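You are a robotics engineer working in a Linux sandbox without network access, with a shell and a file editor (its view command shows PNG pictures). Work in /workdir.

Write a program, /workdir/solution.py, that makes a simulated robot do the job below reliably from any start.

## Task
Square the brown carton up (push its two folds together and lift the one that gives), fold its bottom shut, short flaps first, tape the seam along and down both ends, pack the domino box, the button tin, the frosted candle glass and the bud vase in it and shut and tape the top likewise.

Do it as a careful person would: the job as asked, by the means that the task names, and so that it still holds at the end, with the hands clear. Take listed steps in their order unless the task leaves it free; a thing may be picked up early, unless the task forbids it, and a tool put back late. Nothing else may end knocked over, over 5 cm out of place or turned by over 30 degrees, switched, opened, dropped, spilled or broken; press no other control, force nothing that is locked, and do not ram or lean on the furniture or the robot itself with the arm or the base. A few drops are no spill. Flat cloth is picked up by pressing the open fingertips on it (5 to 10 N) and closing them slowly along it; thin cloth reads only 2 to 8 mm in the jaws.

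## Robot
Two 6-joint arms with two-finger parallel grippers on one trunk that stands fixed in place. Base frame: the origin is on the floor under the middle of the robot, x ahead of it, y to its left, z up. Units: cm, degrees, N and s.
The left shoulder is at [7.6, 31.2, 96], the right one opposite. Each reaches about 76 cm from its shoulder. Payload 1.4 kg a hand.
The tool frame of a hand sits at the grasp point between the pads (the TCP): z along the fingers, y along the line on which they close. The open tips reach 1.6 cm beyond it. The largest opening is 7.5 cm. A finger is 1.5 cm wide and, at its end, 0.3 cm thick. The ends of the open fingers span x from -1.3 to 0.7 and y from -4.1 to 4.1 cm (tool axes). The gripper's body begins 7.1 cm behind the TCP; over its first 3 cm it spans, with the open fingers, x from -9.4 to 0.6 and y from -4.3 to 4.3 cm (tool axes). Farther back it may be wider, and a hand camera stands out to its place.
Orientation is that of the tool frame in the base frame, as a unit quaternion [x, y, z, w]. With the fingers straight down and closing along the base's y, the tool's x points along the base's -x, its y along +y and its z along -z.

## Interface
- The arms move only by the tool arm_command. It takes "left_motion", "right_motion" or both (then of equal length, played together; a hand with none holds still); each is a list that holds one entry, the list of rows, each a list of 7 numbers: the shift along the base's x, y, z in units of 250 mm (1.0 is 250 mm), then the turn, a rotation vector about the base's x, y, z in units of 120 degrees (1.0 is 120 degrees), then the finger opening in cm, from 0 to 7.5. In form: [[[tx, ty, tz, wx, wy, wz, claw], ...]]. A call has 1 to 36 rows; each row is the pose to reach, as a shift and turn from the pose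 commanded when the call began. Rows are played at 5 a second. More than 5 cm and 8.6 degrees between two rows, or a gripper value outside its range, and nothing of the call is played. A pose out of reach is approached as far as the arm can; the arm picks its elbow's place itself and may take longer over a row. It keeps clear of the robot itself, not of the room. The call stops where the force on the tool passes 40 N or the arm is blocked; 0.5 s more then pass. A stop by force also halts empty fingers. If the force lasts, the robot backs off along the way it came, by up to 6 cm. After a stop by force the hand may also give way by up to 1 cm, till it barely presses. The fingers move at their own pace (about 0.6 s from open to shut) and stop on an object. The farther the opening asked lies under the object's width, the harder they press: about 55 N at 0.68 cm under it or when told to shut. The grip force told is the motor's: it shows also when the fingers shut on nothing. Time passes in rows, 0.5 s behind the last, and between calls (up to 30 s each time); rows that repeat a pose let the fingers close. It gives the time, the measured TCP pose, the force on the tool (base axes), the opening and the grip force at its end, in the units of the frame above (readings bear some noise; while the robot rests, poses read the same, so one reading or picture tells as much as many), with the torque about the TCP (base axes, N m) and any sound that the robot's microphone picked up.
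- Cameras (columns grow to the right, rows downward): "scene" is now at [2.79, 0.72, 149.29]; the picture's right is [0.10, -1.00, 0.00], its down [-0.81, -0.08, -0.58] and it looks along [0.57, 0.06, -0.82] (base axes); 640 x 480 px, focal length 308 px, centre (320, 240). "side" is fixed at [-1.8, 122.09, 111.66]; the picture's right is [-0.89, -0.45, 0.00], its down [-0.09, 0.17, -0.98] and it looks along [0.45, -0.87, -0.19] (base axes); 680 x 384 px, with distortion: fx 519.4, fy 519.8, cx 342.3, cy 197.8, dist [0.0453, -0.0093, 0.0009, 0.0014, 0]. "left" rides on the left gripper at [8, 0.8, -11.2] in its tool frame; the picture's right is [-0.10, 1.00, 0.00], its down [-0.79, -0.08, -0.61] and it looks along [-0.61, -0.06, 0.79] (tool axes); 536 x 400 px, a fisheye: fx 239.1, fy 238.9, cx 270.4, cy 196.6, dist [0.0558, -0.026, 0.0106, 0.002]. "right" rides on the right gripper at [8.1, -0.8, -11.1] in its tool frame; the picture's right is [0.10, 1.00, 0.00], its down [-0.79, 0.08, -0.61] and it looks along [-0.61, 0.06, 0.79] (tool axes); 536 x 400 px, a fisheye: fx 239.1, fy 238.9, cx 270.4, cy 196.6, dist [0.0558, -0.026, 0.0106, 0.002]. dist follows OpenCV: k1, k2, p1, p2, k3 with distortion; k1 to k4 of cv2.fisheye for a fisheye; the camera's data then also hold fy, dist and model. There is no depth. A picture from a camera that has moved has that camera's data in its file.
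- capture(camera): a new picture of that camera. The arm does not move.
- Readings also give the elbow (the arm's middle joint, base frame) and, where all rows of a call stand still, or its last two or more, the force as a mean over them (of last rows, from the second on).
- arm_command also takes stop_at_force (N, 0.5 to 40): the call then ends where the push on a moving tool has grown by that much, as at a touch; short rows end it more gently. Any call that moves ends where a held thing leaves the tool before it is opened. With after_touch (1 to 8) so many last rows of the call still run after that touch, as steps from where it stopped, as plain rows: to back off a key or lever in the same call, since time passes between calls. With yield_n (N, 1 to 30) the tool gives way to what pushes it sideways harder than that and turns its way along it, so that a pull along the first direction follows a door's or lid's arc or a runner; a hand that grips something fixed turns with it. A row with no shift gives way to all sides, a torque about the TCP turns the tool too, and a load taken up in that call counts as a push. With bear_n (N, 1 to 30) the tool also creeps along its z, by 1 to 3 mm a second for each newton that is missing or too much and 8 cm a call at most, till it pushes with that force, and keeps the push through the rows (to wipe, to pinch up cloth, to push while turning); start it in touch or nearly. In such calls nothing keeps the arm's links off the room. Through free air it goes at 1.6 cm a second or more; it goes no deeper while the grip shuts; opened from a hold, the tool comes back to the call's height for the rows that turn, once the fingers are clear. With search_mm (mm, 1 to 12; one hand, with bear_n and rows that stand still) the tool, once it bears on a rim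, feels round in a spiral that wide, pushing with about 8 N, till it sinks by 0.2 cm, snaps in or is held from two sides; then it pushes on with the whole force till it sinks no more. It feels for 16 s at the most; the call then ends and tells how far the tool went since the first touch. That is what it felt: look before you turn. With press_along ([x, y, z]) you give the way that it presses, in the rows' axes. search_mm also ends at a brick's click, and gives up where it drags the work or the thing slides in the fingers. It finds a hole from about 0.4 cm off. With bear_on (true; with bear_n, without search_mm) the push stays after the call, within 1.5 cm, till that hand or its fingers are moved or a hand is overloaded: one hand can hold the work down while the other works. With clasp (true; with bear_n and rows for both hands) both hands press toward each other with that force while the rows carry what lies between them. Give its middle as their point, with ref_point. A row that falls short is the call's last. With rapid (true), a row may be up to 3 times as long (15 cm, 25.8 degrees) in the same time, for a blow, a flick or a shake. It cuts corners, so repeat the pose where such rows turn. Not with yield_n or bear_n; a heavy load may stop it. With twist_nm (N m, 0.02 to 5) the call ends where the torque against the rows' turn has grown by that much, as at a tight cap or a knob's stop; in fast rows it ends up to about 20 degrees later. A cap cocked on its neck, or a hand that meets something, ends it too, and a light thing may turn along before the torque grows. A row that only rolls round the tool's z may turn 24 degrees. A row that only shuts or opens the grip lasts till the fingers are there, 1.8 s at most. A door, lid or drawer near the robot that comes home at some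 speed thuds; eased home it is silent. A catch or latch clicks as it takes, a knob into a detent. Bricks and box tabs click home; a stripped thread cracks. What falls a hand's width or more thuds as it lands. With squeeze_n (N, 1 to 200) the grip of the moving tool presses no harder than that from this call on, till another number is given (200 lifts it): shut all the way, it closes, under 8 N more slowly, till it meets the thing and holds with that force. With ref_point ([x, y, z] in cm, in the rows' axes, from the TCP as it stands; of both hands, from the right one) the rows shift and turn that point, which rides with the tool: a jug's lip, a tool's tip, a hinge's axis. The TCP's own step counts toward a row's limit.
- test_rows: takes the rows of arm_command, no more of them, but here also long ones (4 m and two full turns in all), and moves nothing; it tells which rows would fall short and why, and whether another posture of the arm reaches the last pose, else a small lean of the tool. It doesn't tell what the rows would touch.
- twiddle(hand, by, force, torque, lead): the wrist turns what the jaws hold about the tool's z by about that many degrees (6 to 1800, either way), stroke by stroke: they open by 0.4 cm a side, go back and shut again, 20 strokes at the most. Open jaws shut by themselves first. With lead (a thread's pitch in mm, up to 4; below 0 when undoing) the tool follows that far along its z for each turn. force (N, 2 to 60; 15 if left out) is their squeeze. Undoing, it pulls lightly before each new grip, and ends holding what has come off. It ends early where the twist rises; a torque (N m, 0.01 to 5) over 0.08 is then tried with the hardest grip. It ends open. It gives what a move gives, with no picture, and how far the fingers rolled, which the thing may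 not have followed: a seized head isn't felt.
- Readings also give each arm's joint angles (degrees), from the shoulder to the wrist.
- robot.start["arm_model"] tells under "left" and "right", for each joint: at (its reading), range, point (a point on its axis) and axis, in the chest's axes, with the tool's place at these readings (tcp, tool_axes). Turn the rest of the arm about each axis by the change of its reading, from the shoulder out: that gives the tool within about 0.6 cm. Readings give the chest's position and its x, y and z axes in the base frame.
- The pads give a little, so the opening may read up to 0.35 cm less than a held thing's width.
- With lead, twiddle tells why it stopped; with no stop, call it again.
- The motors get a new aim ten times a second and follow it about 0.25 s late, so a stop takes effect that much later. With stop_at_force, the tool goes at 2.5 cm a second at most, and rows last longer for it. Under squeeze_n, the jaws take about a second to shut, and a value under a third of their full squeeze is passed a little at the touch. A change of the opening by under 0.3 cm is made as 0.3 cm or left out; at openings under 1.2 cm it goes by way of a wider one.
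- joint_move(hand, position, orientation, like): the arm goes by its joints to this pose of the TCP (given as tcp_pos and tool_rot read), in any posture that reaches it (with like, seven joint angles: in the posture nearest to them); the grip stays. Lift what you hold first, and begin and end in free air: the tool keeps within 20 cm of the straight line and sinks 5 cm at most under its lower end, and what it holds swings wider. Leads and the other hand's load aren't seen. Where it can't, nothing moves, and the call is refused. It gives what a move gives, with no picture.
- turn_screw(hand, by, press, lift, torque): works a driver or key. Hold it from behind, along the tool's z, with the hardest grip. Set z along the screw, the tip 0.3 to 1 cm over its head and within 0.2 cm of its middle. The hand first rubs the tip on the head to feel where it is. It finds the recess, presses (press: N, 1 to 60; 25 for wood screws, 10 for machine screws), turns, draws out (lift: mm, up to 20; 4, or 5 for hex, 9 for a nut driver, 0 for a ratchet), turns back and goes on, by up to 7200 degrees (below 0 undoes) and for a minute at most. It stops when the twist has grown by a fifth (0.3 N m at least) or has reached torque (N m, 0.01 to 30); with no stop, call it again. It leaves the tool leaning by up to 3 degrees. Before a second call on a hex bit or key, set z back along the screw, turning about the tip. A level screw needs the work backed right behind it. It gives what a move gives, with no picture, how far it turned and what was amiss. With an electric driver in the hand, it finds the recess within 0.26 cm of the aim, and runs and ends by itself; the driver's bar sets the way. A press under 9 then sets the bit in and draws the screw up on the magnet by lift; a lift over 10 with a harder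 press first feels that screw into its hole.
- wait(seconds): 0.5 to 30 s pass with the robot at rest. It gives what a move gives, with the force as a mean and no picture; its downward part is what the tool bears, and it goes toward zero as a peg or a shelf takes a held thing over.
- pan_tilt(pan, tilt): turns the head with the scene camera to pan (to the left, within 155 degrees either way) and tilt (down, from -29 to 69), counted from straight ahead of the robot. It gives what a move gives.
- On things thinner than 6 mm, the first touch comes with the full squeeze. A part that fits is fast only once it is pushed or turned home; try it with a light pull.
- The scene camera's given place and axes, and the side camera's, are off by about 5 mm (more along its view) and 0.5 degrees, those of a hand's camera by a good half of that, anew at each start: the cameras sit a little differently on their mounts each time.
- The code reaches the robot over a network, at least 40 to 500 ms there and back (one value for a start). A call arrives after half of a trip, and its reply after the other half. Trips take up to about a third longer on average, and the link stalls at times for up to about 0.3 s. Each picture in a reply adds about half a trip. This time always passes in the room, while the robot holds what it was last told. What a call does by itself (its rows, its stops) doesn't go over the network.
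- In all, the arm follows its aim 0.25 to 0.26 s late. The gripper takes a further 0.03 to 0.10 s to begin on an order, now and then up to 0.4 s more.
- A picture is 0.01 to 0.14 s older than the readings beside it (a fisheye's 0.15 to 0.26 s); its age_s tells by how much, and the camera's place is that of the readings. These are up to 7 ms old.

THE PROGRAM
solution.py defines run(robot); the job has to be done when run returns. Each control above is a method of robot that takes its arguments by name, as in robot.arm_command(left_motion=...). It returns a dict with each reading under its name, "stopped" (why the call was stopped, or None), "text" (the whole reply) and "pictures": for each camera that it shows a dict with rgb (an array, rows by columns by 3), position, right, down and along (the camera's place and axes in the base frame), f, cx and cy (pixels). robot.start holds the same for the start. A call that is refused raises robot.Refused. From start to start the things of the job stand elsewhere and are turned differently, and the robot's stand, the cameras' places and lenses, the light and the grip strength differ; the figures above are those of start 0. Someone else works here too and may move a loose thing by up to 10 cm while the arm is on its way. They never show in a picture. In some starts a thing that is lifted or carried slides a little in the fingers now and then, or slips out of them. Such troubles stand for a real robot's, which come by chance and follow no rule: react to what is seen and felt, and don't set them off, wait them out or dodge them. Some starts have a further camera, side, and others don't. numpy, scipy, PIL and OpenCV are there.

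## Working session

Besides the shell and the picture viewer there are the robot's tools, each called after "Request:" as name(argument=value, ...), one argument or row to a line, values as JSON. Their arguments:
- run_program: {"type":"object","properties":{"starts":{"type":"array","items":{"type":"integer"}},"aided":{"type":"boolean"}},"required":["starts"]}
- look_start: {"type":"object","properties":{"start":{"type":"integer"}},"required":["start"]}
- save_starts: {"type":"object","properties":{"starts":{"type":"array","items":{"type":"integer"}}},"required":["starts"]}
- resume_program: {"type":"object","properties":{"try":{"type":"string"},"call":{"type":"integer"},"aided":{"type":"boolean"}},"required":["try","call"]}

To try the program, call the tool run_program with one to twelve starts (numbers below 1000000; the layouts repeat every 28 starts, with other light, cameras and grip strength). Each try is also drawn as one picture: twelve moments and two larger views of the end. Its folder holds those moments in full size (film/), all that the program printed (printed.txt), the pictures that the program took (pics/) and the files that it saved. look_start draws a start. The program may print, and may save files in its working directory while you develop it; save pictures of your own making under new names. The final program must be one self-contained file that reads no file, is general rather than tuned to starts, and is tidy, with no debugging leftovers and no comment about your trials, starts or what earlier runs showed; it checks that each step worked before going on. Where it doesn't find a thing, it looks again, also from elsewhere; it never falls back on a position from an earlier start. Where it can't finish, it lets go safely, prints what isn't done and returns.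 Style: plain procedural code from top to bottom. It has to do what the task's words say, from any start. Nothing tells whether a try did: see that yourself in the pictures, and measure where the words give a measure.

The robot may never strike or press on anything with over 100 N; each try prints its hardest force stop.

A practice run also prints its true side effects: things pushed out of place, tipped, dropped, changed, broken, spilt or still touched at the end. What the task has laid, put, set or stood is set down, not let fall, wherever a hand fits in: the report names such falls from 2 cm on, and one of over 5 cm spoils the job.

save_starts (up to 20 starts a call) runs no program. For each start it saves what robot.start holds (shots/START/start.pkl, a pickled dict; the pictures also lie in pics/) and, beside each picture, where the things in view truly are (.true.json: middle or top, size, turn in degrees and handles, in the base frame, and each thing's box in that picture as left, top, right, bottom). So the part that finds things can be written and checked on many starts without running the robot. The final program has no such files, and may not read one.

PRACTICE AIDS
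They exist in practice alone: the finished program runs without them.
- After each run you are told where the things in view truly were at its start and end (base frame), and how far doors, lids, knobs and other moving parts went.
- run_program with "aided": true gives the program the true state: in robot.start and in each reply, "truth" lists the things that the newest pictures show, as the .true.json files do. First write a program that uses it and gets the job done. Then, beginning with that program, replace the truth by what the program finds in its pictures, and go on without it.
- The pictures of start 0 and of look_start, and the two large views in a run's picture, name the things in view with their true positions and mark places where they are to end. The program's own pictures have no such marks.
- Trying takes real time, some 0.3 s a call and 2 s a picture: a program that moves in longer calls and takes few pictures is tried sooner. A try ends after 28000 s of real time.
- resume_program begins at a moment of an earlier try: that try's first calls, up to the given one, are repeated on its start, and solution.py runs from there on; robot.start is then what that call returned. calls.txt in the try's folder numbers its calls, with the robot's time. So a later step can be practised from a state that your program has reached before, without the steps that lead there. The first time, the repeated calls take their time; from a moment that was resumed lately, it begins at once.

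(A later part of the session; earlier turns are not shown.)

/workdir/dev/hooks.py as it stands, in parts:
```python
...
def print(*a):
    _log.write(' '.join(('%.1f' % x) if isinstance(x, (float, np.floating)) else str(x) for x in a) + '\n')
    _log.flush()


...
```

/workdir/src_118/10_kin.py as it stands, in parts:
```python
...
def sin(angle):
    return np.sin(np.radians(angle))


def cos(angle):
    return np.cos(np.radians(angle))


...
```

Request:
run_program(
  starts=[17,23,3,5,11,18,27,12],
  aided=true,
)

```text
start 17: the program ran to its end; ended at 1055 s after 547 calls; force stops 0; side effects: none; picture: runs/120_start17/film.png
truly, at the start (base frame, cm): brown carton middle [34.5, 5.5, 74.2], turned -90.0 degrees; domino box middle [41.5, 46.7, 75.7], turned 94.0 degrees; brown carton inside top [30.0, 5.5, 81.8], turned -90.0 degrees; button tin middle [52.8, 45.1, 75.7], turned -53.0 degrees; frosted candle glass middle [57.6, -26.7, 77.2], turned -100.0 degrees; bud vase middle [50.8, -2.7, 77.6], turned 90.0 degrees; tall shaker middle [31.5, 26.0, 78.7], turned -81.0 degrees; brown carton back bottom flap middle [25.6, -9.5, 75.1], turned to 0.0 degrees (shut 90.0, open 0.0); brown carton back wall middle [34.5, -9.5, 75.1], turned to 178.0 degrees (shut 90.0, open 0.0); brown carton front bottom flap middle [25.6, 5.5, 74.2], turned to 0.0 degrees (shut 90.0, open 0.0); short shaker middle [27.5, 40.0, 76.7], turned -101.0 degrees; brown carton left bottom flap middle [26.0, 9.0, 74.8], turned to 0.0 degrees (shut 90.0, open 0.0); brown carton left wall middle [34.5, 9.0, 74.8], turned to 2.0 degrees (shut 90.0, open 0.0); brown carton back top flap middle [43.4, -9.5, 75.1], turned to 0.0 degrees (shut 90.0, open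 0.0); brown carton front top flap middle [43.4, 5.5, 74.2], turned to 0.0 degrees (shut 90.0, open 0.0); brown carton left top flap middle [43.0, 9.0, 74.8], turned to 0.0 degrees (shut 90.0, open 0.0)
truly, at the end (base frame, cm): brown carton middle [41.8, -4.6, 79.2], turned 165.0 degrees; domino box middle [44.0, 6.8, 76.4], turned -19.0 degrees; brown carton inside top [43.8, 2.8, 74.8], turned 165.0 degrees; button tin middle [42.9, -0.3, 76.4], turned -13.0 degrees; frosted candle glass middle [35.9, 1.0, 77.9], turned -6.0 degrees; bud vase middle [36.6, 10.0, 78.3], turned 167.0 degrees; short shaker middle [27.5, 40.0, 76.7], turned -101.0 degrees; tall shaker middle [31.5, 26.0, 78.7], turned -81.0 degrees; red tape gun middle [40.8, -41.1, 76.9], turned 4.0 degrees; brown carton right top flap middle [36.4, 4.9, 83.9], turned to 90.0 degrees (shut 90.0, open 0.0); brown carton back top flap middle [44.2, 6.7, 84.3], turned to 90.3 degrees (shut 90.0, open 0.0); brown carton back wall middle [45.2, 10.4, 79.2], turned to 92.1 degrees (shut 90.0, open 0.0)
truly, parts that move: brown carton back bottom flap turns from 90 (shut) to 0 (open) degrees: 0 at the start, -8.2 to 90.4 on the way, 90 at the end; brown carton back wall turns from 90 (shut) to 0 (open) degrees: 178 at the start, 52.2 to 178 on the way, 92.1 at the end; brown carton front bottom flap turns from 90 (shut) to 0 (open) degrees: 0 at the start, -7.1 to 90.5 on the way, 90 at the end; brown carton left bottom flap turns from 90 (shut) to 0 (open) degrees: 0 at the start, 0 to 171.8 on the way, 89.7 at the end; brown carton left wall turns from 90 (shut) to 0 (open) degrees: 2 at the start, 2 to 127.8 on the way, 87.9 at the end; brown carton back top flap turns from 90 (shut) to 0 (open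) degrees: 0 at the start, -1.6 to 90.3 on the way, 90.3 at the end; brown carton front top flap turns from 90 (shut) to 0 (open) degrees: 0 at the start, -5.1 to 90.4 on the way, 90.3 at the end; brown carton left top flap turns from 90 (shut) to 0 (open) degrees: 0 at the start, -5.7 to 170.7 on the way, 90 at the end

start 23: the program ran to its end; ended at 1050 s after 566 calls; force stops 0; side effects: none; picture: runs/120_start23/film.png
truly, at the start (base frame, cm): brown carton middle [38.4, -2.7, 74.2], turned -112.0 degrees; domino box middle [54.3, 48.5, 75.7], turned -58.0 degrees; brown carton inside top [34.3, -1.0, 81.8], turned -112.0 degrees; button tin middle [59.3, 9.0, 75.7], turned -89.0 degrees; frosted candle glass middle [61.7, -22.0, 77.2], turned 114.0 degrees; bud vase middle [52.8, -26.7, 77.6], turned 152.0 degrees; tall shaker middle [31.5, 26.0, 78.7], turned -81.0 degrees; brown carton back wall middle [32.8, -16.6, 75.1], turned to 178.0 degrees (shut 90.0, open 0.0); brown carton back bottom flap middle [24.6, -13.3, 75.1], turned to 0.0 degrees (shut 90.0, open 0.0); brown carton left bottom flap middle [31.8, 3.7, 74.8], turned to 0.0 degrees (shut 90.0, open 0.0); brown carton back top flap middle [41.0, -19.9, 75.1], turned to 0.0 degrees (shut 90.0, open 0.0); brown carton front bottom flap middle [30.2, 0.6, 74.2], turned to 0.0 degrees (shut 90.0, open 0.0); brown carton left wall middle [39.7, 0.6, 74.8], turned to 2.0 degrees (shut 90.0, open 0.0); brown carton front top flap middle [46.6, -6.0, 74.2], turned to 0.0 degrees (shut 90.0, open 0.0); brown carton left top flap middle [47.6, -2.6, 74.8], turned to 0.0 degrees (shut 90.0, open 0.0); short shaker middle [27.5, 40.0, 76.7], turned -101.0 degrees
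truly, at the end (base frame, cm): brown carton middle [41.7, -5.1, 79.2], turned 165.0 degrees; domino box middle [44.6, 5.6, 76.4], turned 166.0 degrees; brown carton inside top [43.7, 2.3, 74.8], turned 165.0 degrees; button tin middle [43.3, -0.8, 76.4], turned -20.0 degrees; frosted candle glass middle [35.0, 1.4, 77.9], turned 168.0 degrees; bud vase middle [36.4, 9.4, 78.3], turned -150.0 degrees; short shaker middle [27.5, 40.0, 76.7], turned -101.0 degrees; red tape gun middle [39.6, -40.5, 76.9], turned 6.0 degrees; tall shaker middle [31.5, 26.0, 78.7], turned -81.0 degrees; brown carton right top flap middle [36.5, 4.3, 83.9], turned to 89.9 degrees (shut 90.0, open 0.0); brown carton back top flap middle [44.4, 6.1, 84.3], turned to 89.6 degrees (shut 90.0, open 0.0); brown carton back wall middle [45.4, 9.8, 79.2], turned to 91.4 degrees (shut 90.0, open 0.0)
truly, parts that move: brown carton back wall turns from 90 (shut) to 0 (open) degrees: 178 at the start, 54.1 to 178 on the way, 91.4 at the end; brown carton back bottom flap turns from 90 (shut) to 0 (open) degrees: 0 at the start, -6.5 to 90.3 on the way, 90 at the end; brown carton left bottom flap turns from 90 (shut) to 0 (open) degrees: 0 at the start, -0.1 to 170.7 on the way, 89.7 at the end; brown carton back top flap turns from 90 (shut) to 0 (open) degrees: 0 at the start, -0.8 to 90.3 on the way, 89.6 at the end; brown carton front bottom flap turns from 90 (shut) to 0 (open) degrees: 0 at the start, -7.3 to 90.3 on the way, 90 at the end; brown carton left wall turns from 90 (shut) to 0 (open) degrees: 2 at the start, 2 to 125.9 on the way, 88.6 at the end; brown carton front top flap turns from 90 (shut) to 0 (open) degrees: 0 at the start, -8.6 to 90.4 on the way, 90.2 at the end; brown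 carton left top flap turns from 90 (shut) to 0 (open) degrees: 0 at the start, -5.6 to 169.3 on the way, 89.9 at the end
make_room t=101: the frosted candle glass is not where it was

start 3: the program ran to its end; ended at 840 s after 489 calls; force stops 0; side effects: none; picture: runs/120_start3/film.png
truly, at the start (base frame, cm): brown carton middle [34.5, 5.5, 74.2], turned -90.0 degrees; domino box middle [55.8, 20.7, 75.7], turned -171.0 degrees; brown carton inside top [30.0, 5.5, 81.8], turned -90.0 degrees; button tin middle [54.7, 30.5, 75.7], turned 125.0 degrees; frosted candle glass middle [54.8, -4.5, 77.2], turned -79.0 degrees; bud vase middle [51.6, -26.7, 77.6], turned -38.0 degrees; tall shaker middle [31.5, 26.0, 78.7], turned -81.0 degrees; red tape gun middle [39.9, -40.8, 76.9], turned 6.0 degrees; brown carton left wall middle [34.5, 9.0, 74.8], turned to 2.0 degrees (shut 90.0, open 0.0); short shaker middle [27.5, 40.0, 76.7], turned -101.0 degrees; brown carton left bottom flap middle [26.0, 9.0, 74.8], turned to 0.0 degrees (shut 90.0, open 0.0); brown carton left top flap middle [43.0, 9.0, 74.8], turned to 0.0 degrees (shut 90.0, open 0.0); brown carton front bottom flap middle [25.6, 5.5, 74.2], turned to 0.0 degrees (shut 90.0, open 0.0); brown carton front top flap middle [43.4, 5.5, 74.2], turned to 0.0 degrees (shut 90.0, open 0.0); brown carton right bottom flap middle [26.0, -13.0, 74.4], turned to -0.0 degrees (shut 90.0, open 0.0); brown carton right wall middle [34.5, -13.0, 74.4], turned to 2.0 degrees (shut 90.0, open 0.0)
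truly, at the end (base frame, cm): brown carton middle [36.8, -4.8, 79.3], turned 87.0 degrees; domino box middle [47.0, -3.8, 76.4], turned 88.0 degrees; brown carton inside top [44.5, -5.2, 74.8], turned 87.0 degrees; button tin middle [45.9, 17.7, 76.6], turned -170.0 degrees; frosted candle glass middle [64.6, -50.1, 77.2], turned -171.0 degrees; bud vase middle [67.4, -32.3, 77.6], turned -130.0 degrees; short shaker middle [27.5, 40.0, 76.7], turned -101.0 degrees; red tape gun middle [39.8, -40.6, 76.9], turned 7.0 degrees; tall shaker middle [31.5, 26.0, 78.7], turned -81.0 degrees; brown carton left top flap middle [44.0, -16.3, 87.7], turned to -1.4 degrees (shut 90.0, open 0.0); brown carton left wall middle [43.9, -16.2, 79.3], turned to 88.4 degrees (shut 90.0, open 0.0); brown carton front top flap middle [36.9, -4.8, 88.1], turned to 0.0 degrees (shut 90.0, open 0.0); brown carton right top flap middle [45.1, 6.2, 87.7], turned to 0.0 degrees (shut 90.0, open 0.0); brown carton left bottom flap middle [44.0, -12.4, 74.6], turned to 90.0 degrees (shut 90.0, open 0.0)
truly, parts that move: brown carton left wall turns from 90 (shut) to 0 (open) degrees: 2 at the start, 2 to 125 on the way, 88.4 at the end; brown carton left bottom flap turns from 90 (shut) to 0 (open) degrees: 0 at the start, 0 to 172 on the way, 90 at the end; brown carton left top flap turns from 90 (shut) to 0 (open) degrees: 0 at the start, -5.5 to 1 on the way, -1.4 at the end; brown carton front bottom flap turns from 90 (shut) to 0 (open) degrees: 0 at the start, -6.8 to 90.6 on the way, 90.3 at the end; brown carton front top flap turns from 90 (shut) to 0 (open) degrees: 0 at the start, -1.2 to 7.5 on the way, 0 at the end; brown carton right bottom flap turns from 90 (shut) to 0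 (open) degrees: -0 at the start, -0 to 170.1 on the way, 90 at the end; brown carton right wall turns from 90 (shut) to 0 (open) degrees: 2 at the start, 2 to 88.4 on the way, 88.4 at the end; brown carton right top flap turns from 90 (shut) to 0 (open) degrees: -0 at the start, -0 to 1.3 on the way, 0 at the end
make_room t=102: the frosted candle glass is not where it was
turn_over t=601: stopped in row 4 (left hand): the held thing left the tool; the comman
pack t=685: the button tin does not go down to the bottom of the carton
pack t=727: the button tin does not go down to the bottom of the carton
pack t=750: not found: button tin
pack t=763: not found: button tin
pack t=776: not found: button tin
pack t=789: not found: button tin
pack t=803: not found: button tin
pack t=816: not found: button tin
GAVE UP pack

start 5: the program ran to its end; ended at 1051 s after 554 calls; force stops 0; side effects: none; picture: runs/120_start5/film.png
truly, at the start (base frame, cm): brown carton middle [40.0, 0.5, 74.2], turned -64.0 degrees; domino box middle [59.5, 24.2, 75.7], turned 39.0 degrees; brown carton inside top [35.9, -1.4, 81.8], turned -64.0 degrees; button tin middle [51.2, 42.5, 75.7], turned -45.0 degrees; frosted candle glass middle [64.0, 0.1, 77.2], turned 93.0 degrees; bud vase middle [61.6, -25.0, 77.6], turned 88.0 degrees; tall shaker middle [41.5, 26.0, 78.7], turned -81.0 degrees; brown carton back bottom flap middle [38.5, -16.8, 75.1], turned to 0.0 degrees (shut 90.0, open 0.0); brown carton front bottom flap middle [31.9, -3.3, 74.2], turned to 0.0 degrees (shut 90.0, open 0.0); brown carton left bottom flap middle [30.8, 0.0, 74.8], turned to 0.0 degrees (shut 90.0, open 0.0); brown carton left wall middle [38.4, 3.7, 74.8], turned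 to 2.0 degrees (shut 90.0, open 0.0); brown carton back wall middle [46.5, -13.0, 75.1], turned to 178.0 degrees (shut 90.0, open 0.0); brown carton left top flap middle [46.1, 7.4, 74.8], turned to 0.0 degrees (shut 90.0, open 0.0); brown carton front top flap middle [48.0, 4.4, 74.2], turned to 0.0 degrees (shut 90.0, open 0.0); short shaker middle [37.5, 40.0, 76.7], turned -101.0 degrees; brown carton back top flap middle [54.5, -9.1, 75.1], turned to 0.0 degrees (shut 90.0, open 0.0)
truly, at the end (base frame, cm): brown carton middle [43.6, -5.0, 79.2], turned 172.0 degrees; domino box middle [44.9, 6.3, 76.4], turned -10.0 degrees; brown carton inside top [44.7, 2.6, 74.8], turned 172.0 degrees; button tin middle [44.1, -0.9, 76.4], turned -6.0 degrees; frosted candle glass middle [35.9, 0.9, 77.9], turned -145.0 degrees; bud vase middle [36.5, 8.2, 78.3], turned -155.0 degrees; short shaker middle [37.5, 40.0, 76.7], turned -101.0 degrees; tall shaker middle [41.5, 26.0, 78.7], turned -81.0 degrees; red tape gun middle [50.9, -41.5, 76.9], turned 10.0 degrees; brown carton back top flap middle [44.7, 6.5, 84.3], turned to 90.3 degrees (shut 90.0, open 0.0); brown carton back wall middle [45.2, 10.3, 79.2], turned to 91.9 degrees (shut 90.0, open 0.0); brown carton right top flap middle [37.1, 3.7, 83.9], turned to 90.0 degrees (shut 90.0, open 0.0)
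truly, parts that move: brown carton back bottom flap turns from 90 (shut) to 0 (open) degrees: 0 at the start, -3.1 to 90.3 on the way, 90 at the end; brown carton front bottom flap turns from 90 (shut) to 0 (open) degrees: 0 at the start, -7.2 to 90.4 on the way, 90 at the end; brown carton left bottom flap turns from 90 (shut) to 0 (open) degrees: 0 at the start, -1.6 to 170.9 on the way, 89.7 at the end; brown carton left wall turns from 90 (shut) to 0 (open) degrees: 2 at the start, 2 to 128.5 on the way, 88.1 at the end; brown carton back wall turns from 90 (shut) to 0 (open) degrees: 178 at the start, 51.5 to 178 on the way, 91.9 at the end; brown carton left top flap turns from 90 (shut) to 0 (open) degrees: 0 at the start, -5.7 to 166.7 on the way, 90.1 at the end; brown carton front top flap turns from 90 (shut) to 0 (open) degrees: 0 at the start, -13.5 to 90.3 on the way, 90.3 at the end; brown carton back top flap turns from 90 (shut) to 0 (open) degrees: 0 at the start, -0.7 to 90.3 on the way, 90.3 at the end
pack t=687: the frosted candle glass is not where it was

start 11: the program ran to its end; ended at 1011 s after 532 calls; force stops 0; side effects: none; picture: runs/120_start11/film.png
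truly, at the start (base frame, cm): brown carton middle [44.5, 5.5, 74.2], turned -90.0 degrees; domino box middle [62.5, 42.6, 75.7], turned -31.0 degrees; brown carton inside top [40.0, 5.5, 81.8], turned -90.0 degrees; button tin middle [64.8, 2.6, 75.7], turned 48.0 degrees; frosted candle glass middle [64.9, -15.9, 77.2], turned -169.0 degrees; bud vase middle [55.8, -23.1, 77.6], turned -168.0 degrees; tall shaker middle [41.5, 26.0, 78.7], turned -81.0 degrees; brown carton left bottom flap middle [36.0, 9.0, 74.8], turned to 0.0 degrees (shut 90.0, open 0.0); short shaker middle [37.5, 40.0, 76.7], turned -101.0 degrees; brown carton left wall middle [44.5, 9.0, 74.8], turned to 2.0 degrees (shut 90.0, open 0.0); brown carton front bottom flap middle [35.6, 5.5, 74.2], turned to 0.0 degrees (shut 90.0, open 0.0); brown carton left top flap middle [53.0, 9.0, 74.8], turned to 0.0 degrees (shut 90.0, open 0.0); red tape gun middle [49.9, -40.8, 76.9], turned 6.0 degrees; brown carton front top flap middle [53.4, 5.5, 74.2], turned to 0.0 degrees (shut 90.0, open 0.0); brown carton back bottom flap middle [35.6, -9.5, 75.1], turned to 0.0 degrees (shut 90.0, open 0.0); brown carton back wall middle [44.5, -9.5, 75.1], turned to 178.0 degrees (shut 90.0, open 0.0)
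truly, at the end (base frame, cm): brown carton middle [36.1, -7.0, 79.4], turned 95.0 degrees; domino box middle [47.3, -5.3, 76.5], turned -96.0 degrees; brown carton inside top [43.7, -6.3, 74.9], turned 95.0 degrees; button tin middle [57.9, 39.7, 75.7], turned 16.0 degrees; frosted candle glass middle [66.3, -16.2, 77.2], turned -154.0 degrees; bud vase middle [64.1, -31.6, 77.6], turned 77.0 degrees; short shaker middle [37.5, 40.0, 76.7], turned -101.0 degrees; tall shaker middle [41.5, 26.0, 78.7], turned -81.0 degrees; brown carton left top flap middle [44.9, -17.4, 87.8], turned to -1.5 degrees (shut 90.0, open 0.0); red tape gun middle [50.6, -41.3, 76.9], turned 5.0 degrees; brown carton left wall middle [44.8, -17.3, 79.3], turned to 88.4 degrees (shut 90.0, open 0.0); brown carton front top flap middle [36.2, -7.0, 88.3], turned to -0.1 degrees (shut 90.0, open 0.0); brown carton right top flap middle [42.8, 5.0, 87.8], turned to -0.3 degrees (shut 90.0, open 0.0)
truly, parts that move: brown carton left bottom flap turns from 90 (shut) to 0 (open) degrees: 0 at the start, -1.1 to 172 on the way, 89.7 at the end; brown carton left wall turns from 90 (shut) to 0 (open) degrees: 2 at the start, 2 to 129.1 on the way, 88.4 at the end; brown carton front bottom flap turns from 90 (shut) to 0 (open) degrees: 0 at the start, -9.6 to 90.4 on the way, 90 at the end; brown carton left top flap turns from 90 (shut) to 0 (open) degrees: 0 at the start, -5.8 to 1.5 on the way, -1.5 at the end; brown carton front top flap turns from 90 (shut) to 0 (open) degrees: 0 at the start, -2.6 to 4.9 on the way, -0.1 at the end; brown carton back bottom flap turns from 90 (shut) to 0 (open) degrees: 0 at the start, -3.6 to 90.3 on the way, 89.3 at the end; brown carton back wall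 turns from 90 (shut) to 0 (open) degrees: 178 at the start, 50.9 to 178 on the way, 91.6 at the end; brown carton right bottom flap turns from 90 (shut) to 0 (open) degrees: -0 at the start, -1.6 to 157.4 on the way, 89.7 at the end
prepare t=122: the button tin was missed
open_carton t=197: a flap was missed
pack t=670: the button tin does not go down to the bottom of the carton
pack t=712: the button tin does not go down to the bottom of the carton
pack t=742: the button tin was missed
pack t=797: the button tin does not go down to the bottom of the carton
pack t=841: the button tin does not go down to the bottom of the carton
pack t=884: the button tin does not go down to the bottom of the carton
pack t=927: the button tin does not go down to the bottom of the carton
pack t=971: the button tin does not go down to the bottom of the carton
GAVE UP pack

start 18: the program ran to its end; ended at 1480 s after 652 calls; force stops 0; side effects: none; picture: runs/120_start18/film.png
truly, at the start (base frame, cm): brown carton middle [44.5, 5.5, 74.2], turned -90.0 degrees; domino box middle [64.1, 21.8, 75.7], turned 92.0 degrees; brown carton inside top [40.0, 5.5, 81.8], turned -90.0 degrees; button tin middle [56.9, 26.6, 75.7], turned 89.0 degrees; frosted candle glass middle [38.8, -24.4, 77.2], turned -18.0 degrees; bud vase middle [61.8, -2.9, 77.6], turned -26.0 degrees; brown carton back bottom flap middle [35.6, -9.5, 75.1], turned to 0.0 degrees (shut 90.0, open 0.0); short shaker middle [37.5, 40.0, 76.7], turned -101.0 degrees; brown carton front bottom flap middle [35.6, 5.5, 74.2], turned to 0.0 degrees (shut 90.0, open 0.0); brown carton left bottom flap middle [36.0, 9.0, 74.8], turned to 0.0 degrees (shut 90.0, open 0.0); brown carton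 back wall middle [44.5, -9.5, 75.1], turned to 178.0 degrees (shut 90.0, open 0.0); brown carton left wall middle [44.5, 9.0, 74.8], turned to 2.0 degrees (shut 90.0, open 0.0); tall shaker middle [41.5, 26.0, 78.7], turned -81.0 degrees; brown carton back top flap middle [53.4, -9.5, 75.1], turned to 0.0 degrees (shut 90.0, open 0.0); brown carton front top flap middle [53.4, 5.5, 74.2], turned to 0.0 degrees (shut 90.0, open 0.0); brown carton left top flap middle [53.0, 9.0, 74.8], turned to 0.0 degrees (shut 90.0, open 0.0)
truly, at the end (base frame, cm): brown carton middle [43.5, -6.0, 79.2], turned 171.0 degrees; domino box middle [44.4, 5.0, 76.4], turned 168.0 degrees; brown carton inside top [44.6, 1.6, 74.8], turned 171.0 degrees; button tin middle [43.3, -2.3, 76.3], turned -12.0 degrees; frosted candle glass middle [36.9, 0.1, 77.9], turned 61.0 degrees; bud vase middle [36.7, 7.6, 78.3], turned 46.0 degrees; short shaker middle [37.5, 40.0, 76.7], turned -101.0 degrees; tall shaker middle [41.5, 26.0, 78.7], turned -81.0 degrees; red tape gun middle [50.5, -41.2, 76.9], turned 8.0 degrees; brown carton back top flap middle [44.9, 5.5, 84.3], turned to 90.1 degrees (shut 90.0, open 0.0); brown carton back wall middle [45.5, 9.2, 79.2], turned to 91.2 degrees (shut 90.0, open 0.0); brown carton right top flap middle [37.2, 2.8, 83.9], turned to 90.0 degrees (shut 90.0, open 0.0)
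truly, parts that move: brown carton back bottom flap turns from 90 (shut) to 0 (open) degrees: 0 at the start, -7 to 90.5 on the way, 90 at the end; brown carton front bottom flap turns from 90 (shut) to 0 (open) degrees: 0 at the start, -4.8 to 90.6 on the way, 90 at the end; brown carton left bottom flap turns from 90 (shut) to 0 (open) degrees: 0 at the start, -1.2 to 171.9 on the way, 89.7 at the end; brown carton back wall turns from 90 (shut) to 0 (open) degrees: 178 at the start, 50.4 to 178 on the way, 91.2 at the end; brown carton left wall turns from 90 (shut) to 0 (open) degrees: 2 at the start, 2 to 129.6 on the way, 88.8 at the end; brown carton back top flap turns from 90 (shut) to 0 (open) degrees: 0 at the start, -1.4 to 90.3 on the way, 90.1 at the end; brown carton front top flap turns from 90 (shut) to 0 (open) degrees: 0 at the start, -6.3 to 90.4 on the way, 90.3 at the end; brown carton left top flap turns from 90 (shut) to 0 (open) degrees: 0 at the start, -5.5 to 170.3 on the way, 90.9 at the end
make_room t=126: the frosted candle glass is not where it was
seal t=579: the flaps do not lie shut
seal t=1262: the flaps do not lie shut

start 27: the program ran to its end; ended at 1003 s after 571 calls; force stops 0; side effects: none; picture: runs/120_start27/film.png
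truly, at the start (base frame, cm): brown carton middle [44.4, 3.3, 74.2], turned -58.0 degrees; domino box middle [73.3, 36.3, 75.7], turned 21.0 degrees; brown carton inside top [40.6, 1.0, 81.8], turned -58.0 degrees; button tin middle [66.5, 18.6, 75.7], turned 119.0 degrees; frosted candle glass middle [69.2, -3.7, 77.2], turned 108.0 degrees; bud vase middle [57.2, -27.2, 77.6], turned -42.0 degrees; tall shaker middle [41.5, 26.0, 78.7], turned -81.0 degrees; brown carton left wall middle [42.5, 6.3, 74.8], turned to 2.0 degrees (shut 90.0, open 0.0); brown carton left top flap middle [49.8, 10.8, 74.8], turned to 0.0 degrees (shut 90.0, open 0.0); short shaker middle [37.5, 40.0, 76.7], turned -101.0 degrees; brown carton left bottom flap middle [35.3, 1.8, 74.8], turned to 0.0 degrees (shut 90.0, open 0.0); brown carton front top flap middle [51.9, 8.0, 74.2], turned to 0.0 degrees (shut 90.0, open 0.0); brown carton front bottom flap middle [36.8, -1.4, 74.2], turned to 0.0 degrees (shut 90.0, open 0.0); red tape gun middle [49.9, -40.8, 76.9], turned 6.0 degrees; brown carton right bottom flap middle [46.9, -16.9, 74.4], turned to -0.0 degrees (shut 90.0, open 0.0); brown carton back wall middle [52.2, -9.4, 75.1], turned to 178.0 degrees (shut 90.0, open 0.0)
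truly, at the end (base frame, cm): brown carton middle [43.3, -4.9, 79.2], turned 171.0 degrees; domino box middle [44.3, 6.2, 76.4], turned -6.0 degrees; brown carton inside top [44.4, 2.7, 74.8], turned 171.0 degrees; button tin middle [44.0, -0.3, 76.4], turned 171.0 degrees; frosted candle glass middle [37.2, 0.6, 77.9], turned -153.0 degrees; bud vase middle [36.5, 9.0, 78.3], turned 55.0 degrees; short shaker middle [37.5, 40.0, 76.7], turned -101.0 degrees; tall shaker middle [41.5, 26.0, 78.7], turned -81.0 degrees; red tape gun middle [49.3, -40.8, 76.9], turned 7.0 degrees; brown carton back top flap middle [44.7, 6.6, 84.3], turned to 90.3 degrees (shut 90.0, open 0.0); brown carton back wall middle [45.3, 10.3, 79.2], turned to 91.4 degrees (shut 90.0, open 0.0); brown carton right top flap middle [37.0, 3.9, 83.9], turned to 90.0 degrees (shut 90.0, open 0.0)
truly, parts that move: brown carton left wall turns from 90 (shut) to 0 (open) degrees: 2 at the start, 2 to 127.4 on the way, 88.6 at the end; brown carton left top flap turns from 90 (shut) to 0 (open) degrees: 0 at the start, -5.5 to 168.8 on the way, 90 at the end; brown carton left bottom flap turns from 90 (shut) to 0 (open) degrees: 0 at the start, -2.9 to 169.9 on the way, 89.7 at the end; brown carton front top flap turns from 90 (shut) to 0 (open) degrees: 0 at the start, -7.7 to 90.3 on the way, 90.3 at the end; brown carton front bottom flap turns from 90 (shut) to 0 (open) degrees: 0 at the start, -2.1 to 90.3 on the way, 90 at the end; brown carton right bottom flap turns from 90 (shut) to 0 (open) degrees: -0 at the start, -0 to 159.9 on the way, 89.9 at the end; brown carton back wall turns from 90 (shut) to 0 (open) degrees: 178 at the start, 52.6 to 178 on the way, 91.4 at the end; brown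 carton back bottom flap turns from 90 (shut) to 0 (open) degrees: 0 at the start, -9.6 to 90.3 on the way, 90 at the end

start 12: the program ran to its end; ended at 971 s after 541 calls; force stops 0; side effects: none; picture: runs/120_start12/film.png
truly, at the start (base frame, cm): brown carton middle [47.5, -5.3, 74.2], turned -76.0 degrees; domino box middle [63.3, 32.9, 75.7], turned -40.0 degrees; brown carton inside top [43.2, -6.4, 81.8], turned -76.0 degrees; button tin middle [60.3, 17.9, 75.7], turned -137.0 degrees; frosted candle glass middle [71.1, -24.0, 77.2], turned -95.0 degrees; bud vase middle [70.8, -14.0, 77.6], turned -142.0 degrees; brown carton front bottom flap middle [38.9, -7.5, 74.2], turned to 0.0 degrees (shut 90.0, open 0.0); brown carton back bottom flap middle [42.7, -22.0, 75.1], turned to 0.0 degrees (shut 90.0, open 0.0); brown carton left bottom flap middle [38.4, -4.0, 74.8], turned to 0.0 degrees (shut 90.0, open 0.0); brown carton left wall middle [46.7, -1.9, 74.8], turned to 2.0 degrees (shut 90.0, open 0.0); brown carton back wall middle [51.3, -19.8, 75.1], turned to 178.0 degrees (shut 90.0, open 0.0); short shaker middle [42.5, 35.0, 76.7], turned -101.0 degrees; brown carton left top flap middle [54.9, 0.2, 74.8], turned to 0.0 degrees (shut 90.0, open 0.0); brown carton front top flap middle [56.2, -3.1, 74.2], turned to 0.0 degrees (shut 90.0, open 0.0); brown carton back top flap middle [59.9, -17.6, 75.1], turned to 0.0 degrees (shut 90.0, open 0.0); tall shaker middle [46.5, 21.0, 78.7], turned -81.0 degrees
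truly, at the end (base frame, cm): brown carton middle [44.7, -7.1, 79.2], turned 170.0 degrees; domino box middle [46.7, 4.4, 76.4], turned -11.0 degrees; brown carton inside top [46.1, 0.4, 74.8], turned 170.0 degrees; button tin middle [45.5, -2.4, 76.4], turned 170.0 degrees; frosted candle glass middle [38.5, -1.6, 77.9], turned 56.0 degrees; bud vase middle [38.5, 6.4, 78.3], turned 15.0 degrees; short shaker middle [42.5, 35.0, 76.7], turned -101.0 degrees; tall shaker middle [46.5, 21.0, 78.7], turned -81.0 degrees; red tape gun middle [55.8, -46.3, 76.9], turned 5.0 degrees
truly, parts that move: brown carton front bottom flap turns from 90 (shut) to 0 (open) degrees: 0 at the start, -4.5 to 90.3 on the way, 90 at the end; brown carton back bottom flap turns from 90 (shut) to 0 (open) degrees: 0 at the start, -7.3 to 90.3 on the way, 90 at the end; brown carton left bottom flap turns from 90 (shut) to 0 (open) degrees: 0 at the start, 0 to 169.1 on the way, 89.7 at the end; brown carton left wall turns from 90 (shut) to 0 (open) degrees: 2 at the start, 2 to 129.4 on the way, 88.6 at the end; brown carton back wall turns from 90 (shut) to 0 (open) degrees: 178 at the start, 50.6 to 178 on the way, 91.4 at the end; brown carton left top flap turns from 90 (shut) to 0 (open) degrees: 0 at the start, -5.6 to 169.1 on the way, 90.2 at the end; brown carton front top flap turns from 90 (shut) to 0 (open) degrees: 0 at the start, -5.7 to 90.3 on the way, 90.3 at the end; brown carton back top flap turns from 90 (shut) to 0 (open) degrees: 0 at the start, 0 to 90.3 on the way, 90.3 at the end
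```

```bash
cd /workdir; for r in 120_start3 120_start11; do echo == $r; awk '/MARK 15/{f=1} /MARK 17/{exit} f' runs/$r/log.txt | grep -v "capture\|look \|pack hold" | awk '/^#/{last=$0; next} /wall/{next} /domino box c|button tin c/{print substr(last,1,100), $0; next} {print}' | cut -c1-190 | head -34; done
```

```text
== 120_start3
MARK 15 pack domino box 351 t=633
    see 6646/0.99 (1) [43.2 -4.3 79.1] turn 0.2 shear -2.0 flaps [3.0, -2.0, 1.0, 1.0] ERR [-0.  -0.1 -0.2] 0.7 max 0.6
hand sees domino box 5.7 [ 0.6 -0.2  0. ] 3.0 [ 0.4 -0.2  0.3]
width domino box 49.3
#357 t=641 | L [59.7 48.  76.5] e[ 0.   0.3 -0.3] r[ 0. -0.  1.] F[-1. -1.  1.] g4.93       domino box c=[54.9, 46.2, 75.7] y=-160.0 t=0
#360 t=651 | L [44.4 -9.2 96. ] e[-0.3 -0.3 -0.1] r[ 1.  0. -0.] F[ 1. -0.  0.] g4.93       domino box c=[44.8, -3.9, 94.8] y=90.0 t=11
#361 t=654 | L [ 47.4 -10.1  83.7] e[ 0.9 -1.3  2. ] r[-3. -3. -0.] F[ 0.  0. -3.] g4.93       domino box c=[47.9, -4.8, 82.3] y=90.0 t=14
#362 t=655 | L [46.6 -9.4 78.1] e[ 0.1 -0.6  1. ] r[-1. -0. -1.] F[ 1. -0. -3.] g4.93       domino box c=[47.0, -4.0, 76.9] y=90.0 t=11
#365 t=661 | L [45.  -9.1 96.4] e[ 0.3 -0.2  0.3] r[-0. -1.  1.] F[-0.  0. -0.] g5.83       domino box c=[47.0, -3.7, 76.5] y=88.0 t=0
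MARK 15 pack domino box 366 t=665
    see 6046/0.99 (1) [44.6 -5.3 79.1] turn -2.1 shear -2.0 flaps [3.0, 1.0, 0.0, 1.0] ERR [ 0.1 -0.2 -0.2] 0.5 max 0.7
MARK 16 pack button tin 367 t=665
    see 6052/0.99 (1) [44.7 -5.2 79.1] turn -2.1 shear -2.0 flaps [3.0, 1.0, 0.0, 1.0] ERR [ 0.2 -0.1 -0.2] 0.5 max 0.7
hand sees button tin 6.5 [ 0.5 -0.7  0. ] 4.5 [ 0.3 -0.4  0.4]
width button tin 52.5
#373 t=673 | L [56.9 27.9 76.9] e[ 0.1 -0.1  0.1] r[-0. -0. -0.] F[-0.  0.  0.] g5.25       button tin c=[54.9, 30.7, 75.7] y=128.0 t=0
#376 t=681 | L [43.3 -8.8 95.1] e[ 0.2  0.7 -1. ] r[2. 0. 1.] F[-0. -1.  2.] g5.22       button tin c=[43.3, -6.1, 91.7] y=91.0 t=29
#377 t=683 | L [42.  -8.9 82. ] e[ 0.5 -0.2  0.3] r[-1. -1.  0.] F[-0.  0. -1.] g5.22       button tin c=[42.5, -4.7, 80.1] y=89.0 t=6
#378 t=685 | L [42.1 -8.9 81.6] e[ 0.7 -0.3  4.5] r[-2. -2.  1.] F[  0.  -3. -12.] g5.19       button tin c=[42.5, -4.9, 80.1] y=89.0 t=6
IN 
Trouble: the button tin does not go down to the bottom of the carton
MARK 16 pack button tin 387 t=706
    see 6054/0.99 (1) [44.6 -5.3 79.1] turn -1.9 shear -2.0 flaps [3.0, 1.0, -1.0, 1.0] ERR [ 0.2 -0.2 -0.2] 0.7 max 0.7
hand sees button tin 6.7 [ 0.4 -0.7  0. ] 2.2 [ 0.3 -0.5  0.4]
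width button tin 52.2
#393 t=714 | L [57.4 28.5 76.7] e[ 0.2 -0.3 -0.1] r[-0. -0.  0.] F[-0.  0.  1.] g5.22       button tin c=[55.4, 31.5, 75.7] y=128.0 t=0
#396 t=722 | L [43.2 -9.1 95.8] e[ 0.1  0.5 -0.3] r[ 1. -0.  1.] F[-1. -1.  0.] g5.22       button tin c=[43.2, -6.0, 92.6] y=91.0 t=27
#397 t=725 | L [42.  -9.  81.8] e[ 0.6 -0.3  0.1] r[-1. -0.  0.] F[-0.  0. -0.] g5.22       button tin c=[42.4, -4.6, 80.1] y=91.0 t=6
#398 t=727 | L [42.1 -9.1 81.4] e[ 0.7 -0.4  4.4] r[-2. -2.  1.] F[  0.  -3. -11.] g5.19       button tin c=[42.4, -4.6, 80.1] y=90.0 t=7
IN 
Trouble: the button tin does not go down to the bottom of the carton
Trouble: stopped in row 11 (left hand): the held thing left the tool; the commanded pose is now the measured one
MARK 16 pack button tin 402 t=741
    see 6066/0.99 (1) [44.6 -5.2 79.1] turn -1.9 shear -2.0 flaps [3.0, 1.0, -1.0, 0.0] ERR [ 0.1 -0.1 -0.2] 0.6 max 0.6
== 120_start11
MARK 15 pack domino box 338 t=619
    see 9028/0.99 (1) [43.2 -3.1 79.1] turn -1.1 shear -2.0 flaps [1.0, -2.0, 1.0, 1.0] ERR [ 0.1 -0.2 -0.2] 0.3 max 0.6
hand sees domino box 5.3 [-0.2 -0.4  0. ] 0.0 [-0.1 -0.4 -0.1]
width domino box 49.6
#344 t=628 | L [61.7 44.4 76.7] e[0.1 0.2 0.2] r[ 0. -1.  0.] F[-0. -0. -0.] g4.96       domino box c=[57.4, 42.6, 75.7] y=16.0 t=0
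#347 t=636 | L [43.8 -7.7 94.9] e[-0.7  0.  -1.2] r[ 1.  2. -0.] F[0. 0. 2.] g4.96       domino box c=[44.3, -3.3, 94.0] y=-92.0 t=10
#348 t=638 | L [46.5 -8.4 82.2] e[ 0.2 -0.7  0.5] r[-2. -0. -1.] F[ 0.  1. -0.] g4.96       domino box c=[47.0, -4.1, 81.2] y=-92.0 t=11
#349 t=640 | L [46.3 -8.2 78. ] e[-0.  -0.5  0.9] r[-2. -0. -1.] F[ 1.  0. -3.] g4.96       domino box c=[46.8, -3.8, 77.1] y=-93.0 t=11
#352 t=646 | L [44.7 -7.8 96.5] e[ 0.2 -0.1  0.5] r[-0. -1.  0.] F[-0. -0. -1.] g5.85       domino box c=[46.7, -3.7, 76.5] y=-95.0 t=1
MARK 15 pack domino box 353 t=650
    see 8115/0.99 (1) [43.6 -5.1 79.1] turn 9.2 shear -2.0 flaps [1.0, -2.0, -2.0, 1.0] ERR [ 0.2 -0.3 -0.3] 1.1 max 0.8
MARK 16 pack button tin 354 t=650
    see 8157/1.00 (1) [43.6 -5.1 79.1] turn 8.8 shear -2.0 flaps [1.0, -2.0, -2.0, 1.0] ERR [ 0.2 -0.3 -0.3] 0.7 max 0.8
hand sees button tin 6.5 [ 0.8 -0.6  0. ] 1.5 [ 0.5 -0.4  0.5]
width button tin 51.7
#360 t=658 | L [62.7 29.8 76.9] e[0.2 0.1 0.1] r[ 0. -1.  0.] F[-1. -0.  0.] g5.17       button tin c=[59.1, 30.8, 75.7] y=-20.0 t=0
#363 t=666 | L [42.9 -9.4 95.5] e[ 0.   0.2 -0.6] r[ 1. -0.  0.] F[-0. -0.  1.] g5.17       button tin c=[42.1, -6.4, 92.5] y=-81.0 t=23
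#364 t=668 | L [ 42.6 -10.4  84.4] e[ 1.5 -1.3  2.7] r[-4. -5. -0.] F[-2. -0. -5.] g5.17       button tin c=[42.4, -6.5, 82.8] y=-82.0 t=8
#365 t=670 | L [ 41.9 -10.6  81.1] e[ 0.8 -1.6  4. ] r[-4. -3.  0.] F[ 0. -1. -9.] g5.17       button tin c=[41.7, -6.6, 80.0] y=-82.0 t=4
IN 
Trouble: the button tin does not go down to the bottom of the carton
MARK 16 pack button tin 374 t=691
    see 8145/0.99 (1) [43.9 -6.1 79.1] turn 6.9 shear -2.0 flaps [-1.0, -2.0, -2.0, -1.0] ERR [ 0.1 -0.2 -0.3] 1.6 max 0.7
hand sees button tin 5.6 [ 0.6 -0.5  0. ] 6.8 [ 0.4 -0.4  0.4]
width button tin 51.7
#380 t=699 | L [62.  30.  76.5] e[ 0.  -0.  -0.3] r[ 0. -0. -0.] F[-1. -0.  1.] g5.17       button tin c=[58.6, 31.1, 75.7] y=-23.0 t=0
#383 t=707 | L [ 43.3 -10.4  95.8] e[ 0.2  0.2 -0.3] r[ 1. -1.  0.] F[-0. -1.  1.] g5.17       button tin c=[42.7, -7.5, 93.1] y=-81.0 t=26
#384 t=710 | L [41.1 -9.8 81.6] e[-0.2  0.2 -0.2] r[ 0.  1. -0.] F[ 0. -0.  0.] g5.17       button tin c=[40.7, -5.9, 80.4] y=-82.0 t=13
#385 t=712 | L [ 41.8 -10.6  80.7] e[ 0.5 -0.6  3.6] r[-2. -2.  1.] F[ 0. -3. -9.] g5.17       button tin c=[41.1, -6.4, 79.6] y=-81.0 t=11
IN 
Trouble: the button tin does not go down to the bottom of the carton
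MARK 16 pack button tin 394 t=733
    see 8137/0.98 (1) [43.9 -6.2 79.1] turn 6.9 shear -2.0 flaps [-1.0, -2.0, -2.0, -1.0] ERR [ 0.1 -0.2 -0.3] 1.7 max 0.7
hand sees button tin 6.6 [-0.1  6.2  0. ] -5.2 [-0.6  6.   1. ]
```

```bash
cd /workdir && cat > t19.py <<'EOF'
"""per packed thing: hand, carton shift (across, along toward pointing, turn), thing's final place in carton"""
import sys,re,glob,numpy as np
f=lambda s:[float(x) for x in re.findall(r'-?\d+\.?\d*',s)]
for d in sorted(sum((glob.glob('runs/'+a+'*') for a in sys.argv[1:]),[])):
    out=[]; cur=None
    for l in open(d+'/log.txt'):
        if l.startswith('pack hold') and "'" in l: cur=dict(hand='L' if "'left'" in l else 'R',box=[],c=[])
        if cur is None: continue
        m=re.search(r'wall .* (\[[^\]]*\]) (-?[\d.]+)$',l)
        if m: cur['box'].append(f(m.group(1))[:2]+[float(m.group(2))])
        m=re.match(r'\s+(domino box|button tin|bud vase|frosted candle glass) c=(\[.*?\])',l)
        if m: cur['c'].append(f(m.group(2))); cur['name']=m.group(1)
        if l.startswith('Trouble'): cur['bad']=1
        if l.startswith('MARK'):
            if len(cur['box'])>=3:
                a,b,c=cur['box'][0],cur['box'][-1],cur['c'][-1]; t=np.radians(b[2]); dx,dy=c[0]-b[0],c[1]-b[1]
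                out.append('%s%s%s %+.1f %+.1f %+3.0f @%+.1f %+.1f'%(cur['name'][:3],cur['hand'],'!' if 'bad' in cur else ' ',b[0]-a[0],b[1]-a[1],b[2]-a[2],dx*np.cos(t)+dy*np.sin(t),-dx*np.sin(t)+dy*np.cos(t)))
            cur=None
    if out: print(d[5:].ljust(12),' | '.join(out[:5]))
EOF
python t19.py 112 113 118 120
```

```text
112_start1   domL  +0.2 -1.1  +4 @+3.7 +0.6 | butL  +0.2 -0.1  +1 @-3.1 -0.5 | budR  +0.0 +0.0  +0 @+5.3 +8.6 | froR  +0.0 +0.0  +0 @-2.5 +7.1
112_start19  domL  +0.0 -0.5  +2 @+4.1 -1.9 | butL  -0.9 +0.5  -2 @-2.6 -0.6 | budR  +0.3 +0.1  -1 @+5.3 +7.0 | froR  +0.0 +0.0  +0 @-2.3 +6.2
112_start2   domL  +0.1 -1.0  +4 @+3.7 +0.0 | butL  +0.0 +0.0  +0 @-3.1 -0.6 | budR  +0.0 +0.0  +0 @+5.2 +8.3 | froR  +0.0 +0.0  +0 @-2.9 +7.2
113_start10  domL  -0.4 -0.9  +3 @+2.6 +0.1 | butL  -0.7 -0.2  +0 @-3.6 -1.2 | budR  +0.0 +0.1  +0 @+5.1 +8.4 | froR  -0.2 +0.0  +0 @-2.5 +7.5
113_start13  domL  +0.1 +0.0  +0 @+3.6 +0.6 | butL  +0.0 +0.1  +0 @-3.3 +0.6 | budR  +0.1 +0.2  +0 @+4.5 +8.6 | froR  +0.0 +0.0  +0 @-3.2 +7.3
113_start15  domL  -0.4 -1.0  +4 @+3.4 -0.5 | butL  -0.8 -0.4  +0 @-2.8 -0.7 | budR  +0.1 +1.0  +1 @+4.4 +8.6 | froR  -0.4 +0.3  -2 @-3.9 +7.9
113_start9   domL  +0.3 +0.0  +0 @+3.3 -0.8 | butL  +0.2 +0.0  +0 @-3.0 +0.5 | budR  +0.0 +0.0  +0 @+5.3 +8.1 | froR  +0.0 +0.0  +0 @-2.6 +7.1
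118_start16  domL  +0.0 -0.2  +0 @+3.3 -0.3 | butL  -0.2 +0.0  +0 @-3.2 -0.0 | budR  +0.0 +0.3  +0 @+4.5 +8.5 | froR  +0.0 +0.0  +0 @-2.5 +7.8
118_start22  domL  +1.0 -1.4  +1 @+2.9 +0.4 | butL! +0.0 -0.4  -1 @-2.0 -1.7 | butL! +0.2 -0.8  -2 @-1.7 -1.4 | butL  -0.5 -0.1  -0 @-3.1 -0.1 | budR  +0.4 +0.7  +1 @+5.3 +8.6
118_start24  domL  +0.2 -0.7  +3 @+3.3 -0.6 | butL  -0.2 -0.1  +0 @-3.1 -0.7 | budR  +0.0 +0.0  +0 @+5.2 +8.2 | froR  +0.0 +0.0  +0 @-2.4 +6.8
118_start4   domL  +0.6 -0.2  +2 @+3.3 +0.6 | butL  +0.0 +0.0  +0 @-3.4 +0.9 | budR  +0.0 +0.0  +0 @+5.3 +8.3 | froR! +0.0 +0.0  +0 @-0.3 +7.2 | froR  +0.0 -0.6  +1 @-2.9 +7.2
120_start11  domL  +0.3 -2.0 +10 @+3.5 +0.5 | butL! +0.5 -1.0  -3 @-2.2 -0.6 | butL! +0.0 +0.0  +0 @-2.7 -0.2 | butL! +0.0 +0.0  +0 @-2.3 -0.2 | butL! +0.0 +0.0  +0 @-2.5 -0.4
120_start12  domL  +0.0 -1.0  +3 @+3.5 -0.3 | butL  -0.2 -0.2  +0 @-3.1 +0.1 | budR  +0.0 +0.0  +0 @+4.5 +8.3 | froR  -0.1 +0.0  +0 @-3.3 +7.2
120_start17  domL  +0.0 -0.9  +5 @+3.7 +0.3 | butL  +0.1 -0.1  +0 @-3.3 -0.1 | budR  +0.0 +0.0  +0 @+5.2 +8.4 | froR  -0.1 +0.0  +0 @-3.6 +7.0
120_start18  domL  +1.0 +0.0  +1 @+3.1 +0.5 | butL  +0.4 +0.0  +1 @-4.2 +1.0 | budR  +0.0 +0.0  +0 @+4.8 +8.6 | froR  +0.0 +0.0  +0 @-2.7 +7.4
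120_start23  domL  +0.6 -1.0  -3 @+2.9 -0.3 | butL  +0.3 -0.5  +0 @-3.3 -0.4 | budR  +0.1 +0.3  +0 @+5.0 +8.7 | froR  +0.0 +0.0  +0 @-3.1 +8.2
120_start27  domL  +0.2 +0.0  +0 @+3.3 +0.3 | butL  +0.3 -0.1  +0 @-3.2 +0.2 | budR  +0.0 +0.1  +0 @+5.0 +8.5 | froR  +0.0 +0.0  +0 @-3.1 +6.8
120_start3   domL  +1.2 -0.8  -2 @+2.5 +1.4 | butL! +0.0 +0.0  +0 @-2.0 +0.0 | butL! +0.0 +0.0  +0 @-2.1 +0.3
120_start5   domL  +0.0 -0.4  +1 @+3.2 -0.2 | butL  -0.2 -0.2  -0 @-3.6 -0.2 | budR  +0.1 +0.7  -0 @+4.2 +8.6 | froR  -0.5 +0.0  +1 @-2.8 +8.1
```

```bash
cd /workdir && cat > t20.py <<'EOF'
"""slip events: what, where, how long after the grip"""
import sys,re,glob,numpy as np
f=lambda s:[float(x) for x in re.findall(r'-?\d+\.?\d*',s)]
tot=0
for d in sorted(sum((glob.glob('runs/'+a+'*') for a in sys.argv[1:]),[])):
    L=open(d+'/log.txt').read().split('\n'); takes=0; last=None; t0=0; p0=None; ev=[]
    for i,l in enumerate(L):
        m=re.match(r'#\d+ t=(\d+)',l)
        if m: t=int(m.group(1)); ml=l
        if l.startswith('width '): takes+=1; last=l[6:-5]; t0=t; p0=np.array(f(re.search(r'\[.*?\]',ml).group(0)))
        if l.startswith('#') and 'stopped' in l and any('left the tool' in x for x in L[i:i+3]):
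            h=re.search(r'\((left|right) hand',' '.join(L[i:i+3])).group(1)[0].upper()
            p=np.array(f(re.search(h+r' (\[.*?\])',l).group(1))); where=L[i+1][3:60] if L[i+1].startswith('IN') else 'withdraw'
            if any(k in where for k in('open_carton','turn_over')): ev.append('(%s)'%where.split()[-2][:9]); continue
            ev.append('take %d %s +%ds z%.0f far %.0f %s'%(takes,last.split()[-1],t-t0,p[2]-p0[2],np.linalg.norm((p-p0)[:2]),where.split()[-1].split(':')[0]))
    tot+=takes
    if ev: print(d[5:],takes,'takes:','; '.join(dict.fromkeys(ev)))
print(tot)
EOF
python t20.py 10 11 12; ls -d runs/1[0-2][0-9]_* | wc -l
```

```text
59Traceback (most recent call last):
  File "/workdir/t20.py", line 15, in <module>
    ev.append('take %d %s +%ds z%.0f far %.0f %s'%(takes,last.split()[-1],t-t0,p[2]-p0[2],np.linalg.norm((p-p0)[:2]),where.split()[-1].split(':')[0]))
                                                         ~~~~~~~~~~~~^^^^
IndexError: list index out of range
```

```bash
cd /workdir && sed -i "s/if l.startswith('#') and 'stopped' in l/if last and l.startswith('#') and 'stopped' in l/; s/last=l\[6:-5\]/last=l[6:-5] or 'x'/; s/where.split()\[-1\].split(':')\[0\]/(where.split() or ['?'])[-1].split(':')[0]/" t20.py && python t20.py 10 11 12
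```

```text
100_start3 3 takes: take 3 x +87s z19 far 20 withdraw
100_start5 1 takes: take 1 x +5s z15 far 0 withdraw
102_start5 4 takes: take 2 box +8s z10 far 8 set_down
105_start40 17 takes: take 2 tin +4s z15 far 1 rise; take 3 tin +3s z4 far 0 rise
105_start5 16 takes: take 2 box +2s z4 far 1 rise
107_start31 22 takes: take 19 gun +4s z17 far 1 seal
109_start10 15 takes: take 9 gun +2s z6 far 1 seal; take 11 gun +2s z6 far 2 seal
112_start10 14 takes: take 2 glass +2s z3 far 0 rise; take 2 glass +4s z3 far 0 withdraw
112_start2 14 takes: take 2 box +3s z7 far 1 rise
112_start9 5 takes: take 3 box +7s z10 far 5 set_down
113_start13 11 takes: (tip_over:)
118_start22 15 takes: take 9 tin +7s z24 far 28 put_in; take 15 gun +14s z26 far 7 tape
120_start3 10 takes: (tip_over:); take 9 tin +21s z24 far 8 withdraw
534
```

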